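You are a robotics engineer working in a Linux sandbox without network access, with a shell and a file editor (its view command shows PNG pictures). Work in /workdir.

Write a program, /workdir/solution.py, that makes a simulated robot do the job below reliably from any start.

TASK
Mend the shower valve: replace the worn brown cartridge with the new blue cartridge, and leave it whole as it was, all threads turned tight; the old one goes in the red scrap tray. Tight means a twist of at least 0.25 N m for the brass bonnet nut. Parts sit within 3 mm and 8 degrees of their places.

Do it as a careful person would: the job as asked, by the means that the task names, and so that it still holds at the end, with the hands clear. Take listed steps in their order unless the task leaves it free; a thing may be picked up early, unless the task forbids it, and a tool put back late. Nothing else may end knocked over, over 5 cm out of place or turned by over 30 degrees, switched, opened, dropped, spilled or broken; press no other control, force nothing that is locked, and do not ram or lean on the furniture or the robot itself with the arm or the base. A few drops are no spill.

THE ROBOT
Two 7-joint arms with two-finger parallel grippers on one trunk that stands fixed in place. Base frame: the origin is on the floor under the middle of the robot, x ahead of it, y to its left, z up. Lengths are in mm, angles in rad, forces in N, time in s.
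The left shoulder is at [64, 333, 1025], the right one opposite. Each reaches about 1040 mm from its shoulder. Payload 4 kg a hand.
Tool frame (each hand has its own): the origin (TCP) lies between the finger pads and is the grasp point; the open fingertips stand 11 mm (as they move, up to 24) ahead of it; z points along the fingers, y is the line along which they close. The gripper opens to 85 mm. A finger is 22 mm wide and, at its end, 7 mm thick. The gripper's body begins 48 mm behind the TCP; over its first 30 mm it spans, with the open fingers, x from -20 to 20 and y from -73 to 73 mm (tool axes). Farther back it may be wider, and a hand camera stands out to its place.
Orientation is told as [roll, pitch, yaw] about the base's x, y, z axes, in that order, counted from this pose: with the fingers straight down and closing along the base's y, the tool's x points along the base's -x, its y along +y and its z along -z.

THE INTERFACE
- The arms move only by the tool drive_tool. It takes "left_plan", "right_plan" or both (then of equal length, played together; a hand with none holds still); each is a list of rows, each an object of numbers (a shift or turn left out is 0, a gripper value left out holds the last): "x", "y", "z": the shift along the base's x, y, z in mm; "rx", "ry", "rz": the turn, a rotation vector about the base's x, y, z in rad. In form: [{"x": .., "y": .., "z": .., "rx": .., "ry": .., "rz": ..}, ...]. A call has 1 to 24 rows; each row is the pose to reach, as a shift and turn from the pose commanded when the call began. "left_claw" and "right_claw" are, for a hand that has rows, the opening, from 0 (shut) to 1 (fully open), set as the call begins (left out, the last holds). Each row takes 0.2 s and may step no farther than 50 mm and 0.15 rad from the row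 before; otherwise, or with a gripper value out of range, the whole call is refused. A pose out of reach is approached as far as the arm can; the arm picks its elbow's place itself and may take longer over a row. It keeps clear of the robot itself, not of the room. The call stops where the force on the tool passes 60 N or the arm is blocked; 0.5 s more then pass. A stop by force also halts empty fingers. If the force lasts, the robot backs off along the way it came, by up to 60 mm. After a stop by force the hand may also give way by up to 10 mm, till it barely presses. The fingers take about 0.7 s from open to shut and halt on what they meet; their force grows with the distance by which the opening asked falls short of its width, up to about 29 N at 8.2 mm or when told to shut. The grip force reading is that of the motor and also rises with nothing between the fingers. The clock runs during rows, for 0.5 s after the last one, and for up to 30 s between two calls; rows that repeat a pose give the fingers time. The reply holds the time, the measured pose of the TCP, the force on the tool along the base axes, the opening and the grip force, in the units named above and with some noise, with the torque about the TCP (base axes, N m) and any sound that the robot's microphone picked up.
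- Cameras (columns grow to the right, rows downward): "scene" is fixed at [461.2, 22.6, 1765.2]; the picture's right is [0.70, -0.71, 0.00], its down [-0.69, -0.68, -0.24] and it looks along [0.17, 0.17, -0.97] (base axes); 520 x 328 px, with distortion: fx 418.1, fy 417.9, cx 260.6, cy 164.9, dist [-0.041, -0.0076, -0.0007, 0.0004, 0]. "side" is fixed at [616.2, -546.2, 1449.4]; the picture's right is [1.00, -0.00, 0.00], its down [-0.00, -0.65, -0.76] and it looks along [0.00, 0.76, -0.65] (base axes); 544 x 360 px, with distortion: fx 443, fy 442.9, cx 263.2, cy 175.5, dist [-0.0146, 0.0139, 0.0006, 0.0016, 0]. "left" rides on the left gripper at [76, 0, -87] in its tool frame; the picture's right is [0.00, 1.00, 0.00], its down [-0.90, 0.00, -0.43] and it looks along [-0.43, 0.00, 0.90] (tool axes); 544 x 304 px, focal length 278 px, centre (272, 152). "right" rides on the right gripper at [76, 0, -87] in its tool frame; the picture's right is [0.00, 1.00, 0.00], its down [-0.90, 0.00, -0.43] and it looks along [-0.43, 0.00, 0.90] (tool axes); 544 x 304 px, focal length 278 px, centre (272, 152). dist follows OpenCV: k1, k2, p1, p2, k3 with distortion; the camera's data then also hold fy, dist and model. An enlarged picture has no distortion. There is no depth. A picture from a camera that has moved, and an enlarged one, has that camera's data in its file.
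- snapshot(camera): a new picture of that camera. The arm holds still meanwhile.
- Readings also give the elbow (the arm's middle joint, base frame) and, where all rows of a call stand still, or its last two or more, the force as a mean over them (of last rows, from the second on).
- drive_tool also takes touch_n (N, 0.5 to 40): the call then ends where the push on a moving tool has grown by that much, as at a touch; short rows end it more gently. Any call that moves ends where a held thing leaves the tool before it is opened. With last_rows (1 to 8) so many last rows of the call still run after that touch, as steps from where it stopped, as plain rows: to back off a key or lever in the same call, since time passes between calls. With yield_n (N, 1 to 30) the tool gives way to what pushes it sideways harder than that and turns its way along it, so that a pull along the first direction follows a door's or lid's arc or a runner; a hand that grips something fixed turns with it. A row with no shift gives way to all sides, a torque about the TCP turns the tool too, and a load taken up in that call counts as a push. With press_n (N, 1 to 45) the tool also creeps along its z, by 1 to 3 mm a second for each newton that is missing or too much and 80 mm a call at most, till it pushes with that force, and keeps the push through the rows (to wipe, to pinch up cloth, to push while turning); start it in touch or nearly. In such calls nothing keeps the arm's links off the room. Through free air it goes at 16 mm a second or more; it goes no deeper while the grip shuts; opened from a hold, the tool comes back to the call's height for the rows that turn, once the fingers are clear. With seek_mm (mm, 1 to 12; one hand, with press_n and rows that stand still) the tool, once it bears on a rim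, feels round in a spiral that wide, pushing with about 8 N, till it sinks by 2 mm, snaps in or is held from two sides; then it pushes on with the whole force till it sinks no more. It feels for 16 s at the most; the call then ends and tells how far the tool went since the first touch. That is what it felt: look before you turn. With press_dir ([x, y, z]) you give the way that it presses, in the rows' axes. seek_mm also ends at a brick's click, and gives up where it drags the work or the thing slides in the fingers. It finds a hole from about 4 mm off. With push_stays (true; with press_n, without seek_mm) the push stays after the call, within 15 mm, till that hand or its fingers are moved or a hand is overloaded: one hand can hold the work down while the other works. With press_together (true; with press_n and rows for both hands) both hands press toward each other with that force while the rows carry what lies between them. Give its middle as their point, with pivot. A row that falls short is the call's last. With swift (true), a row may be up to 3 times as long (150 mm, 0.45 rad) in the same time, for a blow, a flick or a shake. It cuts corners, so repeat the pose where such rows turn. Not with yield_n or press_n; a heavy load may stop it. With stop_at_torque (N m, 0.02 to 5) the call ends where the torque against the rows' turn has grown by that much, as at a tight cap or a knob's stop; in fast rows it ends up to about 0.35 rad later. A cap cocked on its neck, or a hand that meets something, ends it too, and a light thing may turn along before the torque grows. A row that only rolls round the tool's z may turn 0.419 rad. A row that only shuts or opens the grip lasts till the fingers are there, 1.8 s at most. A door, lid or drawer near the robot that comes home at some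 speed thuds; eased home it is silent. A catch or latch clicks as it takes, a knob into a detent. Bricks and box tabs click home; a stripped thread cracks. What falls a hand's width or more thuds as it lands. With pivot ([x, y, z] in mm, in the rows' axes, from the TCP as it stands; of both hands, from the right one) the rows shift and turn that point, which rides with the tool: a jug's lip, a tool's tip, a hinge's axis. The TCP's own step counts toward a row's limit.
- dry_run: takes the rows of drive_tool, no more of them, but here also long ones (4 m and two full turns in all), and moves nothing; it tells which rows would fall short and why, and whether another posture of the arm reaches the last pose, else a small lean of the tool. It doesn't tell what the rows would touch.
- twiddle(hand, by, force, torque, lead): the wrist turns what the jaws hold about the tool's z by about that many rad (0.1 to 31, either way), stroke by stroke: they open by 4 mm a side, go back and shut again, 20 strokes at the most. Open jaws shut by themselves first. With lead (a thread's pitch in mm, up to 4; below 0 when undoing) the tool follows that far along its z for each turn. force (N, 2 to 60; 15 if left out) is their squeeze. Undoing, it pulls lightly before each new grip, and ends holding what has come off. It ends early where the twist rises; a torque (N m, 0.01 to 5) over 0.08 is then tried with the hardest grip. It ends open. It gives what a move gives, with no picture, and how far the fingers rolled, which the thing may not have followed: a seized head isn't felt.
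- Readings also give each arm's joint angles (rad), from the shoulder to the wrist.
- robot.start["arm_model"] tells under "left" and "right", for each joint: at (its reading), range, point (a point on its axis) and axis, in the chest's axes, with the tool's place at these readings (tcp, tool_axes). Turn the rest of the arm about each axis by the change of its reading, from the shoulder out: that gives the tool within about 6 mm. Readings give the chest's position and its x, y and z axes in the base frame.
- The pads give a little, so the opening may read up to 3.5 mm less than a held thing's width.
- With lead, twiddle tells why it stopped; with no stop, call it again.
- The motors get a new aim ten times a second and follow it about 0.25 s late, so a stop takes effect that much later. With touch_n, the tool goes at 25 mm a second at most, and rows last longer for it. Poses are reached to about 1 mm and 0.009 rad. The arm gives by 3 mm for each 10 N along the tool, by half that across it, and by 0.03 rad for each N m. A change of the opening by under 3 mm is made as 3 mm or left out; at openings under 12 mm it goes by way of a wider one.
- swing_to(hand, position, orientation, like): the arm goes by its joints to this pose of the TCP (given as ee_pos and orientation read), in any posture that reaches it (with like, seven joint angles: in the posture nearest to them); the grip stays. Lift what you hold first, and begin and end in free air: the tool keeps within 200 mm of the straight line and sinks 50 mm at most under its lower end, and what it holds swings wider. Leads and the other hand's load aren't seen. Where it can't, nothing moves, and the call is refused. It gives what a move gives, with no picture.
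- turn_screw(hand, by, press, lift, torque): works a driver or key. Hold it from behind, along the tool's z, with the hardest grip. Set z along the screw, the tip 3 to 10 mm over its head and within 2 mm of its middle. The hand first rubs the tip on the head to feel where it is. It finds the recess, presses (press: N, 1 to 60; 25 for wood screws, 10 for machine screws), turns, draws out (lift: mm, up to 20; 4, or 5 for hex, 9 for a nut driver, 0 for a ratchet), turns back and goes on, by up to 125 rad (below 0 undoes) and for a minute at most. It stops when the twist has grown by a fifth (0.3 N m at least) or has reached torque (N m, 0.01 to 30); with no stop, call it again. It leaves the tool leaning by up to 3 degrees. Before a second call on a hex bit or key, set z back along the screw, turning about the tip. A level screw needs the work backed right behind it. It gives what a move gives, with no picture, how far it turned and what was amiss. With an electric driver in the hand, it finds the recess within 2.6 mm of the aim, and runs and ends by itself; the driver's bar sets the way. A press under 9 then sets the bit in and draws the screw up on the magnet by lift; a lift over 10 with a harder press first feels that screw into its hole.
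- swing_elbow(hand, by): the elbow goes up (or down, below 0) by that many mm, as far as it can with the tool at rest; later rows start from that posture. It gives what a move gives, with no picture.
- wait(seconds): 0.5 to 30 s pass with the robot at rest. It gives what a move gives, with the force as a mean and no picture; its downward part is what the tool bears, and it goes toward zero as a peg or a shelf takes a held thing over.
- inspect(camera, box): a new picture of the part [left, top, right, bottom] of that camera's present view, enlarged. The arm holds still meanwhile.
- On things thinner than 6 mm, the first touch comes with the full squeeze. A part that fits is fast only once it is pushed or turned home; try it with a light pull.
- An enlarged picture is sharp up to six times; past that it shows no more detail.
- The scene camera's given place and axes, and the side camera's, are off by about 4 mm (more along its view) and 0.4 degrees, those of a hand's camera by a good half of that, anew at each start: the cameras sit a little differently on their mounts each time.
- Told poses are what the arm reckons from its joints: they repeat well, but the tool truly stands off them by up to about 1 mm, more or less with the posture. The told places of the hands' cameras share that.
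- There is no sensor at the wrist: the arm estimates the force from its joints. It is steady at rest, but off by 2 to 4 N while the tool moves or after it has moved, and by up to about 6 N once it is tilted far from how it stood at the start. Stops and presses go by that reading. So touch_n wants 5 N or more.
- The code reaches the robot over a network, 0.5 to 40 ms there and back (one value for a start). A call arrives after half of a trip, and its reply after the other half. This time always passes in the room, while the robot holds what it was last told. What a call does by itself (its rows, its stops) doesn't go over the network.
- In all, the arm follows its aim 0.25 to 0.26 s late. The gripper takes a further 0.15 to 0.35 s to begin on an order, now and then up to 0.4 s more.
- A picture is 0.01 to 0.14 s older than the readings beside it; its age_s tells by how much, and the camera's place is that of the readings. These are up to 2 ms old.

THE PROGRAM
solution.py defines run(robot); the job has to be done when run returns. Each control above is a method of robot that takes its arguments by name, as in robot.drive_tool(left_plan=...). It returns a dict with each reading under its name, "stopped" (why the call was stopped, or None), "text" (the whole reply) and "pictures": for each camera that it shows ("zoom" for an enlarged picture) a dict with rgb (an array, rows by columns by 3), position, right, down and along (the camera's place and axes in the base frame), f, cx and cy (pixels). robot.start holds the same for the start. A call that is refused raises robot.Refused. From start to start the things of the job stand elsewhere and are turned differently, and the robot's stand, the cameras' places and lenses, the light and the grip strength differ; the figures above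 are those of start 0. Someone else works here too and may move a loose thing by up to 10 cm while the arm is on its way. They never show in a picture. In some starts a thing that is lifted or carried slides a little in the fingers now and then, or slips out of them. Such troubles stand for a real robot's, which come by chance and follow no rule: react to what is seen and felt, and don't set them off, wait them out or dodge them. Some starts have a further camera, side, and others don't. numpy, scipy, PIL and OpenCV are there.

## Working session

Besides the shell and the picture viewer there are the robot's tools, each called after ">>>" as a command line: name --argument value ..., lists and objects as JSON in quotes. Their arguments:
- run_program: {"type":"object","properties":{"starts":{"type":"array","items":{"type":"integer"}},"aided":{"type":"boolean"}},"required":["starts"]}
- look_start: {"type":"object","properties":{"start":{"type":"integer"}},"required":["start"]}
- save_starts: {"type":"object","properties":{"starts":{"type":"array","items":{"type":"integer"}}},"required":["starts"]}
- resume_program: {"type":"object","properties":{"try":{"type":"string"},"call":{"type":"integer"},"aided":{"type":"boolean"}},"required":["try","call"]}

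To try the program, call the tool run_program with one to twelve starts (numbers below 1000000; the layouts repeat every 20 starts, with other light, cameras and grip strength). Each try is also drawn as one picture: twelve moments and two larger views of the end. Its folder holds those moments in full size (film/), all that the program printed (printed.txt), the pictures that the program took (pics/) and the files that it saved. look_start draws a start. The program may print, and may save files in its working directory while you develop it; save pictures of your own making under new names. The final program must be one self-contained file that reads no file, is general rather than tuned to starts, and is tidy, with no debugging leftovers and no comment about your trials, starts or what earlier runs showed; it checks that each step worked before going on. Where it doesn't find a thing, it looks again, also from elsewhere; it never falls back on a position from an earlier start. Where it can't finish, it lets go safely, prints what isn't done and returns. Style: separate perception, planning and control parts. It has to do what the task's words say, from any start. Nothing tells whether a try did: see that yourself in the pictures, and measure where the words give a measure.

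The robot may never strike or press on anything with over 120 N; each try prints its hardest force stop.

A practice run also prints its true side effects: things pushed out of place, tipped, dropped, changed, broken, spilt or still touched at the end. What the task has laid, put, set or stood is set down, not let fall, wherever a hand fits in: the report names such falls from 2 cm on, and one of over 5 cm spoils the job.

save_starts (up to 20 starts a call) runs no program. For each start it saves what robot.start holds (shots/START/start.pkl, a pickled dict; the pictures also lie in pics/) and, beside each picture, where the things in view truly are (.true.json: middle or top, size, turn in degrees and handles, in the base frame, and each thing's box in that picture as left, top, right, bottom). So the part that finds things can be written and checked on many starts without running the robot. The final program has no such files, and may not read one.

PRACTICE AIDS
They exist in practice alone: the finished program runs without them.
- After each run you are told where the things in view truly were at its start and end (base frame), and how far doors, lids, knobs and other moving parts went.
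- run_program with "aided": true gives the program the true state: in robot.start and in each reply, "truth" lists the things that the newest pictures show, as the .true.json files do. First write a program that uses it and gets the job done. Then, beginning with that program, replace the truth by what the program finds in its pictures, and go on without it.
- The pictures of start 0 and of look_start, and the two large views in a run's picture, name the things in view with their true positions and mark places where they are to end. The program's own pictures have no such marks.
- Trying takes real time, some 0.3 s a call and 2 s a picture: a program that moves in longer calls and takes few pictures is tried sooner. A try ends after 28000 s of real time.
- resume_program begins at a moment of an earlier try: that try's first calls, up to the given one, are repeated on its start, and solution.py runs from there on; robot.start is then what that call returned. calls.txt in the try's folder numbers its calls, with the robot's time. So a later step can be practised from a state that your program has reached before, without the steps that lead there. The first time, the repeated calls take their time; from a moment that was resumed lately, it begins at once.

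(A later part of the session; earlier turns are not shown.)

```bash
cd /workdir && cat tmp/carry_test.py && cat solution.py | tail -120 && cat dev/cal0.py dev/inhand.py && ls runs
```

```text
import numpy as np, cv2, pickle, time
from scipy.spatial.transform import Rotation as Rot
R0=np.diag([-1.,1.,-1.])
def rot_of(rpy): return Rot.from_euler('xyz',rpy).as_matrix()@R0
def Rz(a): return Rot.from_rotvec([0,0,a]).as_matrix()
def Ry(a): return Rot.from_rotvec([0,a,0]).as_matrix()
def Rx(a): return Rot.from_rotvec([a,0,0]).as_matrix()
class Arm:
    def __init__(s,robot,hand):
        s.r=robot; s.h=hand; s.last=robot.start; s.sync()
    def sync(s):
        s.p=np.array(s.last[s.h+'_ee_pos'],float); s.R=rot_of(s.last[s.h+'_orientation'])
    def show(s,tag=''):
        l=s.last;h=s.h
        log(tag,l['clock'],l[h+'_ee_pos'],l[h+'_orientation'],'F',l[h+'_force'],'Tz',l[h+'_ft_torque'][2],'w',l[h+'_grip_width'],l[h+'_grip_force'],(l['stopped'] or '')[:90])
    def go(s,p=None,R=None,claw=None,step=45,astep=0.14,hold=0,**kw):
        p=s.p.copy() if p is None else np.array(p,float); R=s.R.copy() if R is None else R
        while True:
            d=p-s.p; rv=Rot.from_matrix(R@s.R.T).as_rotvec()
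            n=max(1,int(np.ceil(max(np.linalg.norm(d)/step,np.linalg.norm(rv)/astep))))
            m=min(n,24-hold)
            rows=[dict(zip(['x','y','z','rx','ry','rz'],map(float,np.r_[d,rv]*(i+1)/n))) for i in range(m)]
            if m==n: rows+=[rows[-1]]*hold
            a={s.h+'_plan':rows}
            if claw is not None: a[s.h+'_claw']=float(claw)
            s.last=s.r.drive_tool(**a,**kw)
            if s.last['stopped']: s.sync(); return s.last
            s.p=s.p+d*m/n; s.R=Rot.from_rotvec(rv*m/n).as_matrix()@s.R
            if m==n: return s.last
def keep(res,name,cam=None):
    pics=res['pictures']
    p=pics[cam] if cam else list(pics.values())[0]
    cv2.imwrite(name+'.png',p['rgb'][:,:,::-1]); pickle.dump(p,open(name+'.pkl','wb'))
    return p

def log(*a):
    with open('log.txt','a') as f: print(*a,file=f)
def truth(res,*only):
    t=res.get('truth')
    for x in (t if isinstance(t,list) else t.get('things',[])) if t else []:
        if any(o in x['name'] for o in only): log('   T',x['name'],x.get('centre'),x.get('yaw'),x.get('tilt'),x.get('foot_top_z'))
def extra(res):
    log('   X',[l for l in res['text'].split('\n') if not l.startswith(('left_','right_','chest','clock','left joints'))])
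def orbit(robot,L,c,name,z=60,zoom=(182,40,362,140),yaws=(-np.pi/2,)):
    for i,y in enumerate(yaws):
        L.go([c[0],c[1],c[2]+z],Rz(y)@R0)
        r=robot.snapshot(camera='left'); keep(r,f'{name}{i}')
        p=r['pictures']['left']; d=np.array(c)-p['position']
        u=p['cx']+p['f']*d@p['right']/(d@p['along']); v=p['cy']+p['f']*d@p['down']/(d@p['along'])
        keep(robot.inspect(camera='left',box=[int(u-80),int(max(v-55,0)),int(u+80),int(max(v-55,0)+110)]),f'{name}{i}z')
    return r
def fine(L,p,R=None,n=3):
    p=np.array(p,float); L.go(p,R)
    for i in range(n):
        e=p-np.array(L.last[L.h+'_ee_pos'])
        if np.abs(e[:2]).max()<0.3: break
        L.go(L.p+e*[1,1,0])
    log('   fine',i,np.round(p-np.array(L.last[L.h+'_ee_pos']),1))
def turn(L,a,**kw):
    n=int(np.ceil(abs(a)/1.5))
    for i in range(n):
        r=L.go(None,Rz(a/n)@L.R,**kw)
        if r['stopped']: break
    return r
def q(L): log('  q',L.last['left_joint angles'],L.last['left_elbow'],L.last.get("left joints allow a turn about the tool's z of"))
class Kin:
    def __init__(s,m,chest):
        s.at=np.array(m['at']); s.pt=np.array(m['point'])+chest; s.ax=np.array(m['axis']); s.ax/=np.linalg.norm(s.ax,axis=1)[:,None]; s.tcp=np.array(m['tcp'])+chest; s.R=np.array(m['tool_axes']).T
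    def fk(s,q):
        R=np.eye(3); t=np.zeros(3); P=[];A=[]
        for p,a,d in zip(s.pt,s.ax,q-s.at):
            P.append(R@p+t);A.append(R@a); Rj=Rot.from_rotvec(a*d).as_matrix(); t=t+R@(p-Rj@p); R=R@Rj
        return R@s.tcp+t,R@s.R,np.array(P),np.array(A)
    def track(s,q,p,R,n=30):
        q=np.array(q,float); p0,Ra,_,_=s.fk(q); 
        for i in range(1,n+1):
            pi=p0+(p-p0)*i/n; Ri=Rot.from_rotvec(np.array(R)*i/n).as_matrix()@Ra
            for k in range(2):
                x,Rx,P,A=s.fk(q); J=np.vstack([np.cross(A,x-P).T/1000,A.T])
                q+=np.linalg.pinv(J)@np.r_[(pi-x)/1000,Rot.from_matrix(Ri@Rx.T).as_rotvec()]
        return q

    def swivel(s,q):
        P=s.fk(q)[2]; a=P[5]-P[1]; a/=np.linalg.norm(a); n=np.cross(a,[0,0,1]); n/=np.linalg.norm(n); up=np.cross(n,a); e=P[3]-P[1]
        return np.arctan2(e@n,e@up)
    def lean(s,q,want):
        q=np.array(q,float); p,R,_,_=s.fk(q)
        for i in range(200):
            x,Rx,P,A=s.fk(q); J=np.vstack([np.cross(A,x-P).T/1000,A.T]); n=np.linalg.svd(J)[2][-1]
            e=want-s.swivel(q); g=(s.swivel(q+1e-3*n)-s.swivel(q))/1e-3
            q+=np.linalg.pinv(J)@np.r_[(p-x)/1000,Rot.from_matrix(R@Rx.T).as_rotvec()]+n*np.clip(e/g,-.05,.05)
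            if abs(e)<2e-3: break
        return q
K={}
def upd(robot,cam='left'):
    r=robot.snapshot(camera=cam); t=r['truth']
    for x in (t if isinstance(t,list) else t.get('things',[])):
        if 'centre' in x:
            n=x['name']
            if n in K and n!=K.get('held') and np.linalg.norm(np.array(K[n]['centre'])-x['centre'])>3: log('!! MOVED',n,K[n]['centre'],K[n]['yaw'],'->',x['centre'],x['yaw'],x['tilt'],'t',0)
            K[n]=x
    return r
def axis(n):
    x=K[n]; c=np.array(x['centre'],float); a=np.radians(x['yaw']-90)
    return c[:2]-{'lever handle':29.5,'new blue cartridge':1.7}.get(n,0)*np.array([np.cos(a),np.sin(a)])
def rel(robot,L,n,tag):
    r=upd(robot); x=K[n]; l=L.last
    Rt=rot_of(l['left_orientation'])
    log('   ',tag,n[-9:],'t',l['clock'],'rel',np.round(Rt.T@(np.array(x['centre'])-l['left_ee_pos'])),'dyaw',round((x['yaw']-np.degrees(l['left_orientation'][2]))%360),'tilt',x['tilt'],'w',l['left_grip_width'],(l['stopped'] or '')[:150])
    if l['stopped'] or l['left_grip_width']<3: extra(l); return False
    return True
def carry(robot,L,n,dz,w,to,zto,yaw,yaw2=None):
    for k in range(3):
        a=axis(n); L.go([*L.p[:2],940]); L.go([*a,940],Rz(yaw)@R0,claw=w); upd(robot)
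        if np.linalg.norm(axis(n)-a)<3: break
    if K[n]['tilt']>10: log('tipped',n,K[n]); return False
    a=axis(n); foot=K[n]['foot_top_z'][0]
    L.go([*a,foot+dz+30]); L.go([*a,foot+dz]); L.go(claw=0,hold=3); upd(robot); K['held']=n
    ok=rel(robot,L,n,'grip')
    if ok: L.go([*a,930]); ok=rel(robot,L,n,'lift')
    if ok: L.go([*to,930],None if yaw2 is None else Rz(yaw2)@R0); ok=rel(robot,L,n,'over')
    if ok: 
        L.go([*to,zto+dz+(60 if zto>750 else 12)]); ok=rel(robot,L,n,'low')
    if not ok:
        log('!! LOST',n); robot.wait(seconds=1); upd(robot,'scene');upd(robot,'side'); keep(upd(robot),'lost'); log(K[n]); L.go(claw=w); K['held']=None; return False
    L.go([*to,zto+dz-10],touch_n=6); L.go(claw=w,hold=2); upd(robot); K['held']=None; L.go([*to,900]); upd(robot); q(L); log('    put',K[n]['centre'],K[n]['tilt'])
    return True
def run(robot):
    try: run2(robot)
    except Exception:
        import traceback; log(traceback.format_exc())
def run2(robot):
    L=Arm(robot,'left'); t=robot.start['truth']
    for x in (t if isinstance(t,list) else t.get('things',[])):
        if 'centre' in x: K[x['name']]=x
    V=axis('chrome sleeve'); b=axis('new blue cartridge')
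    Rr=Arm(robot,'right'); Rr.go([300,-330,1150])
    L.last=Rr.last; q7=L.last['left_joint angles'][6]
    L.go([L.p[0],min(L.p[1],V[1]+130),1080]); turn(L,np.sign(q7)*np.pi); 
    L.go([V[0]-30,V[1]+50,1020],Rz(-3.1)@R0); q(L)
    k=Kin(robot.start['arm_model']['left'],np.array(robot.start['chest position'])); like=k.lean(L.last['left_joint angles'],0.55); log(like)
    L.last=robot.swing_to(hand='left',position=L.last['left_ee_pos'],orientation=L.last['left_orientation'],like=list(map(float,like))); L.sync(); L.show('swung'); q(L); extra(L.last)
    spots=[V+s for s in ([-115,235],[-135,115],[-130,-70],[25,240],[10,170],[-140,0]) if np.linalg.norm(V+s-b)>95]
    todo=[('lever handle',25,.65,spots[2]+[15,0],856,-3.1416),('round trim plate',28,1,spots[0],814,-4.0),('chrome sleeve',44,.9,spots[1],810,-4.0)]
    def go(n,dz,w,to,z,y):
        for k in range(2):
            if carry(robot,L,n,dz,w,to,z,y): return True
        return False
    for n,dz,w,to,z,y in todo:
        if not go(n,dz,w,to,740,y): return
    n='new blue cartridge'; y=-(np.radians(-K[n]['yaw'])%(np.pi/2))-3.1416
    if np.linalg.norm(b-[64,333])<700: go(n,82,.4,b+[-5,5],740,y)
    for n,dz,w,to,z,y in todo[::-1]:
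        if not go(n,dz,w,V,z,y): return
import numpy as np, cv2, pickle, time
from scipy.spatial.transform import Rotation as Rot
R0=np.diag([-1.,1.,-1.])
def rot_of(rpy): return Rot.from_euler('xyz',rpy).as_matrix()@R0
def Rz(a): return Rot.from_rotvec([0,0,a]).as_matrix()
def Ry(a): return Rot.from_rotvec([0,a,0]).as_matrix()
def Rx(a): return Rot.from_rotvec([a,0,0]).as_matrix()
class Arm:
    def __init__(s,robot,hand):
        s.r=robot; s.h=hand; s.last=robot.start; s.sync()
    def sync(s):
        s.p=np.array(s.last[s.h+'_ee_pos'],float); s.R=rot_of(s.last[s.h+'_orientation'])
    def show(s,tag=''):
        l=s.last;h=s.h
        log(tag,l['clock'],l[h+'_ee_pos'],l[h+'_orientation'],'F',l[h+'_force'],'Tz',l[h+'_ft_torque'][2],'w',l[h+'_grip_width'],l[h+'_grip_force'],(l['stopped'] or '')[:90])
    def go(s,p=None,R=None,claw=None,step=45,astep=0.14,hold=0,**kw):
        p=s.p.copy() if p is None else np.array(p,float); R=s.R.copy() if R is None else R
        while True:
            d=p-s.p; rv=Rot.from_matrix(R@s.R.T).as_rotvec()
            n=max(1,int(np.ceil(max(np.linalg.norm(d)/step,np.linalg.norm(rv)/astep))))
            m=min(n,24-hold)
            rows=[dict(zip(['x','y','z','rx','ry','rz'],map(float,np.r_[d,rv]*(i+1)/n))) for i in range(m)]
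            if m==n: rows+=[rows[-1]]*hold
            a={s.h+'_plan':rows}
            if claw is not None: a[s.h+'_claw']=float(claw)
            s.last=s.r.drive_tool(**a,**kw)
            if s.last['stopped']: s.sync(); return s.last
            s.p=s.p+d*m/n; s.R=Rot.from_rotvec(rv*m/n).as_matrix()@s.R
            if m==n: return s.last
def keep(res,name,cam=None):
    pics=res['pictures']
    p=pics[cam] if cam else list(pics.values())[0]
    cv2.imwrite(name+'.png',p['rgb'][:,:,::-1]); pickle.dump(p,open(name+'.pkl','wb'))
    return p

def log(*a):
    with open('log.txt','a') as f: print(*a,file=f)
def truth(res,*only):
    t=res.get('truth')
    for x in (t if isinstance(t,list) else t.get('things',[])) if t else []:
        if any(o in x['name'] for o in only): log('   T',x['name'],x.get('centre'),x.get('yaw'),x.get('tilt'),x.get('foot_top_z'))
def extra(res):
    log('   X',[l for l in res['text'].split('\n') if not l.startswith(('left_','right_','chest','clock','left joints'))])
def orbit(robot,L,c,name,z=60,zoom=(182,40,362,140),yaws=(-np.pi/2,)):
    for i,y in enumerate(yaws):
        L.go([c[0],c[1],c[2]+z],Rz(y)@R0)
        r=robot.snapshot(camera='left'); keep(r,f'{name}{i}')
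        p=r['pictures']['left']; d=np.array(c)-p['position']
        u=p['cx']+p['f']*d@p['right']/(d@p['along']); v=p['cy']+p['f']*d@p['down']/(d@p['along'])
        keep(robot.inspect(camera='left',box=[int(u-80),int(max(v-55,0)),int(u+80),int(max(v-55,0)+110)]),f'{name}{i}z')
    return r
def fine(L,p,R=None,n=3):
    p=np.array(p,float); L.go(p,R)
    for i in range(n):
        e=p-np.array(L.last[L.h+'_ee_pos'])
        if np.abs(e[:2]).max()<0.3: break
        L.go(L.p+e*[1,1,0])
    log('   fine',i,np.round(p-np.array(L.last[L.h+'_ee_pos']),1))
def turn(L,a,**kw):
    n=int(np.ceil(abs(a)/1.5))
    for i in range(n):
        r=L.go(None,Rz(a/n)@L.R,**kw)
        if r['stopped']: break
    return r
def q(L): log('  q',L.last['left_joint angles'],L.last['left_elbow'],L.last.get("left joints allow a turn about the tool's z of"))
def run(robot):
    try: run2(robot)
    except Exception:
        import traceback; log(traceback.format_exc())
def run2(robot):
    L=Arm(robot,'left'); V=np.array(L.p[:2]).round(); 
    def st(tag):
        L.show(tag); extra(L.last); q(L); truth(robot.inspect(camera='left',box=[172,150,372,300]),'brass')
    def roll(a,dz=0,n=None,**kw):
        n=n or int(np.ceil(abs(a)/0.3)); rows=[dict(z=dz*(i+1)/n,rz=a*(i+1)/n) for i in range(n)]
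        L.last=robot.drive_tool(left_plan=rows,**kw)
        if L.last['stopped'] or 'press_n' in kw: L.sync()
        else: L.p=L.p+[0,0,dz]; L.R=Rz(a)@L.R
    def claw(c): L.last=robot.drive_tool(left_plan=[{}],left_claw=c)
    st('begin')
    for k in range(12):
        roll(-np.pi/2 if k==0 else -np.pi); claw(0); L.show('shut')
        roll(np.pi,0.75+1.5,stop_at_torque=1.0); L.show('turned')
        L.go(L.p+[0,0,4],step=2,hold=2); st('pull'); f=L.last['left_force'][2]
        if abs(f)<8: break
        L.go(L.p-[0,0,5.5]); claw(.6)
    L.go(L.p+[0,0,45],step=6); st('off'); roll(-np.pi/2)
    L.go(L.p-[0,0,40],step=10); L.go(L.p-[0,0,25],touch_n=6); st('on')
    for k in range(14):
        claw(.6); roll(np.pi/2 if k==0 else np.pi); claw(0)
        roll(-np.pi,0,press_n=8,stop_at_torque=0.25); st('in')
        if L.last['stopped']: break
        y=L.last['left_orientation'][2]; L.go([*V,L.p[2]+1.5],Rz(y)@R0)
    for k in range(2):
        L.last=robot.twiddle(hand='left',by=3,lead=1.5,force=30,torque=0.45); L.sync(); st('tight')
from data import *
cal={}
for s in (0,4,7,15,17,18):
    ps=[load(s,f'whole{i}') for i in range(6)]; V=np.r_[tr(ps[0],'chrome')['centre'][:2],886.5]
    D=[dots(p,V) for p in ps]
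    def res(x):
        X=V+x[6:9]+np.array([[0,x[9],0],[0,-x[9],0]])@Rot.from_rotvec([0,0,x[10]]).as_matrix().T
        return np.concatenate([((proj(p,X,x[:6])-d)*np.linalg.norm(p['position']-V)/p['f']).ravel()/.25 for p,d in zip(ps,D)]+[x[:3]/3,x[3:6]/.005])
    r=least_squares(res,np.r_[np.zeros(9),5.5,0]); cal[s]=r.x[:6]
    print(s,np.round(r.x[:3],2),np.round(np.degrees(r.x[3:6]),2),'V',np.round(r.x[6:10],2),np.round(np.degrees(r.x[10]),2),'rms',np.round(.25*r.fun[:24].reshape(6,2,2).mean(1),2).tolist())
pickle.dump(cal,open('cal0.pkl','wb'))
p=load(0,'whole0'); print({k:v for k,v in p.items() if k not in('rgb','truth','reading')})
from dims import *
from b_parts import *
SH=dict(handle=HANDLE_SHAPE,plate=PLATE_SHAPE,sleeve=SLEEVE_SHAPE,nut=NUT_SHAPE,new=NEW_SHAPE,old=OLD_SHAPE)
def free(Tt,sig):
    F=np.zeros((6,6)); F[:3,:3]=Tt[:3,:3].T; F[3:,3:]=Tt[:3,:3].T; return F*np.array(sig)[:,None]
if __name__=='__main__':
  ims=[]
  for k in sys.argv[1:]:
    for s in (0,4,7,15,17,18):
        if k in('nut','old') and s not in(7,17): continue
        if k in('sleeve',) and s==0: continue
        if k=='new' and s in(0,15,18): continue
        row=f'{k} {s:2d}'
        for n in ('grip','held','low'):
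            p=load(s,f'{k}_{n}')
            if p is None: continue
            Tt=tool(p); T=true_pose(p,k); v=View(p,motion(cal[s]),[(hand_shape(p['reading']['left_grip_width']+1),Tt)])
            T2=refine([v],SH[k],T,free(Tt,[3,1,4,.03,.1,.05]))
            G=inverse(Tt)@T2; row+=f' | {np.round(G[:3,3],1)} t{np.round(np.degrees(G[:2,2]),1)} ({tr(p,NAME[k])["tilt"]}) {rate([v],SH[k],T2)[0]:.2f}'
            if s==17 and n!='low': ims.append(show(s,f'{k}_{n}',[(SH[k],T2)],sc=1.3,crop=.63))
        print(row.replace('  ',' '))
  tile(ims,4)
002_start0
003_start0
004_start0
005_start0
006_start0
007_start0
008_start0
009_start0
010_start0
011_start1
011_start10
011_start11
011_start12
011_start2
011_start3
011_start4
011_start5
011_start6
011_start7
011_start8
011_start9
012_start1
013_start1
014_start1
015_start11
015_start13
015_start3
015_start4
015_start5
015_start6
015_start7
015_start9
016_start13
016_start3
017_start0
018_start0
018_start15
018_start17
018_start18
018_start4
018_start7
019_start15
020_start15
```

View /workdir/start0/pics/000_side.png

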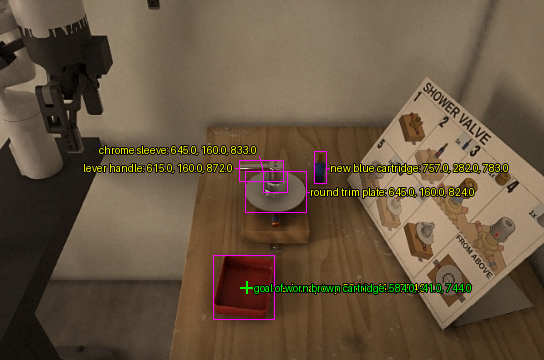

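```bash
cd /workdir && python3 sheet.py tmp/s.jpg 3 1 runs/018_start{0,4,7,15,17,18}/survey0.png runs/018_start{7,17,18}/survey2.png && cat sheet.py && cat dev/wood.py dev/hough.py
```

```text
import sys,cv2,numpy as np
# sheet.py out cols scale files...
out,cols,sc=sys.argv[1],int(sys.argv[2]),float(sys.argv[3]); fs=sys.argv[4:]
ims=[cv2.resize(cv2.imread(f),None,fx=sc,fy=sc,interpolation=cv2.INTER_CUBIC) for f in fs]
H=max(i.shape[0] for i in ims);W=max(i.shape[1] for i in ims)
rows=(len(ims)+cols-1)//cols
S=np.zeros((rows*H,cols*W,3),np.uint8)
for k,(i,f) in enumerate(zip(ims,fs)):
    cv2.putText(i,'/'.join(f.split('/')[-2:])[:-4],(3,14),0,0.45,(0,255,0),1)
    S[k//cols*H:k//cols*H+i.shape[0],k%cols*W:k%cols*W+i.shape[1]]=i
cv2.imwrite(out,S,[1,92] if out.endswith('jpg') else [])
from dims import *
ims=[]
for s,n in [(0,'survey0'),(4,'survey0'),(15,'survey0'),(18,'survey0'),(4,'survey2'),(7,'survey2'),(17,'survey2'),(18,'survey2')]:
    p=load(s,n); v=View(p,motion(cal[s])); V=np.r_[tr(load(s,'whole0'),'chrome')['centre'][:2],740]
    L=np.log(cv2.GaussianBlur(p['rgb'].astype(np.float32),(0,0),1.0)+2); c=np.dstack([L[...,0]-L[...,1],L[...,1]-L[...,2]])
    uv=v.project(circle(V,140,5)[0]).astype(int); ok=v.holds(uv); ref=np.median(c[uv[ok,1],uv[ok,0]],0); d=c-ref
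    print(s,ref.round(2),np.median(abs(d[uv[ok,1],uv[ok,0]]),0).round(3))
    a=np.clip(128+d[...,0]*400,0,255); b=np.clip(128+d[...,1]*400,0,255)
    m=np.linalg.norm(d,axis=2)
    ims+= [np.dstack([b,b*0+128,a]).astype(np.uint8), cv2.applyColorMap(np.clip(m*640,0,255).astype(np.uint8),cv2.COLORMAP_JET)]
tile([cv2.resize(i,None,fx=.85,fy=.85) for i in ims],4)
from dims import *
def hough(k,sh,cs,rr,zr,st=.2):
    r,z=np.meshgrid(np.arange(*rr,st),np.arange(zr[1],zr[0],-st)); acc=np.zeros(r.shape); cnt=np.zeros(r.shape)
    ang=np.linspace(0,2*np.pi,48,endpoint=False); out=np.stack([np.cos(ang),np.sin(ang),0*ang],-1); tg=np.cross(Z,out)
    # visibility on a coarser raster
    rc,zc=r[::8,::8],z[::8,::8]
    for s,vs,T in cs:
        for v in vs:
            P=apply(T,r[...,None,None]*out+z[...,None,None]*Z); Pc=P[::8,::8].reshape(-1,3)
            rays=Pc[:,None]+unit(v.eye-Pc)[:,None]*np.r_[4:30:1.5,30:120:3.][:,None]
            vis=(sh.distance(apply(inverse(T),rays)).min(1)>-.9)&~v.hidden(Pc,v.screens); vis=vis.reshape(*rc.shape,-1).repeat(8,0).repeat(8,1)[:r.shape[0],:r.shape[1]]
            uv=v.project(P); t=unit(v.project(P+.1*tg@T[:3,:3].T)-uv); n=t[...,::-1]*[1,-1]; vis&=v.holds(uv)
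            tone=cv2.GaussianBlur(v.tone,(0,0),.7); f=lambda u:cv2.remap(tone,u.reshape(r.shape[0],-1,2).astype(np.float32),None,cv2.INTER_LINEAR).reshape(*u.shape[:-1],3)
            g=np.linalg.norm(f(uv+.5*n)-f(uv-.5*n),axis=-1); g=g/(g+6*np.median(g))
            acc+=(g*vis).sum(-1); cnt+=vis.sum(-1)
    H=acc/(cnt+100); Hs=cv2.GaussianBlur(H,(0,0),.8)
    pk=(Hs==cv2.dilate(Hs,np.ones((7,7))))&(Hs>.24)&(abs(sh.distance(np.stack([-r,0*r,z],-1)))<2.5)
    print(k,[(round(a,1),round(b,1),round(c,2)) for a,b,c in zip(r[pk].tolist(),z[pk].tolist(),Hs[pk].tolist())])
    im=cv2.applyColorMap(np.clip((H-.1)*480,0,255).astype(np.uint8),cv2.COLORMAP_INFERNO); im=cv2.resize(im,None,fx=2,fy=2)
    pts=np.round((sh.outline-[rr[0],zr[1]])*[1,-1]/st*2).astype(np.int32); cv2.polylines(im,[pts],True,(0,255,0),1); return im
RANGE=dict(handle=((8,22),(-4,36)),plate=((20,68),(-4,25)),sleeve=((5,33),(-4,51)),nut=((5,25),(-4,33)),new=((4,17),(-3,60)),bore=((8,35),(-12,27)))
if __name__=='__main__':
    ims=[]
    for k in sys.argv[1:]:
        d,make=MODELS[k]; sh=make(d); cs=[(s,vs[1:] if (k,s)==('handle',17) else vs,T) for s,vs,T in cases(k)]
        cs=[(s,vs,refine(vs,sh,T,np.diag([2,2,.01,0,0,.05])[[0,1,2,5]])) for s,vs,T in cs]
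        ims.append(hough(k,sh,cs,*RANGE[k]))
    H=max(i.shape[0] for i in ims); cv2.imwrite('../tmp/s.jpg',np.hstack([np.vstack([i,np.zeros((H-i.shape[0],i.shape[1],3),np.uint8)]) for i in ims]))
```

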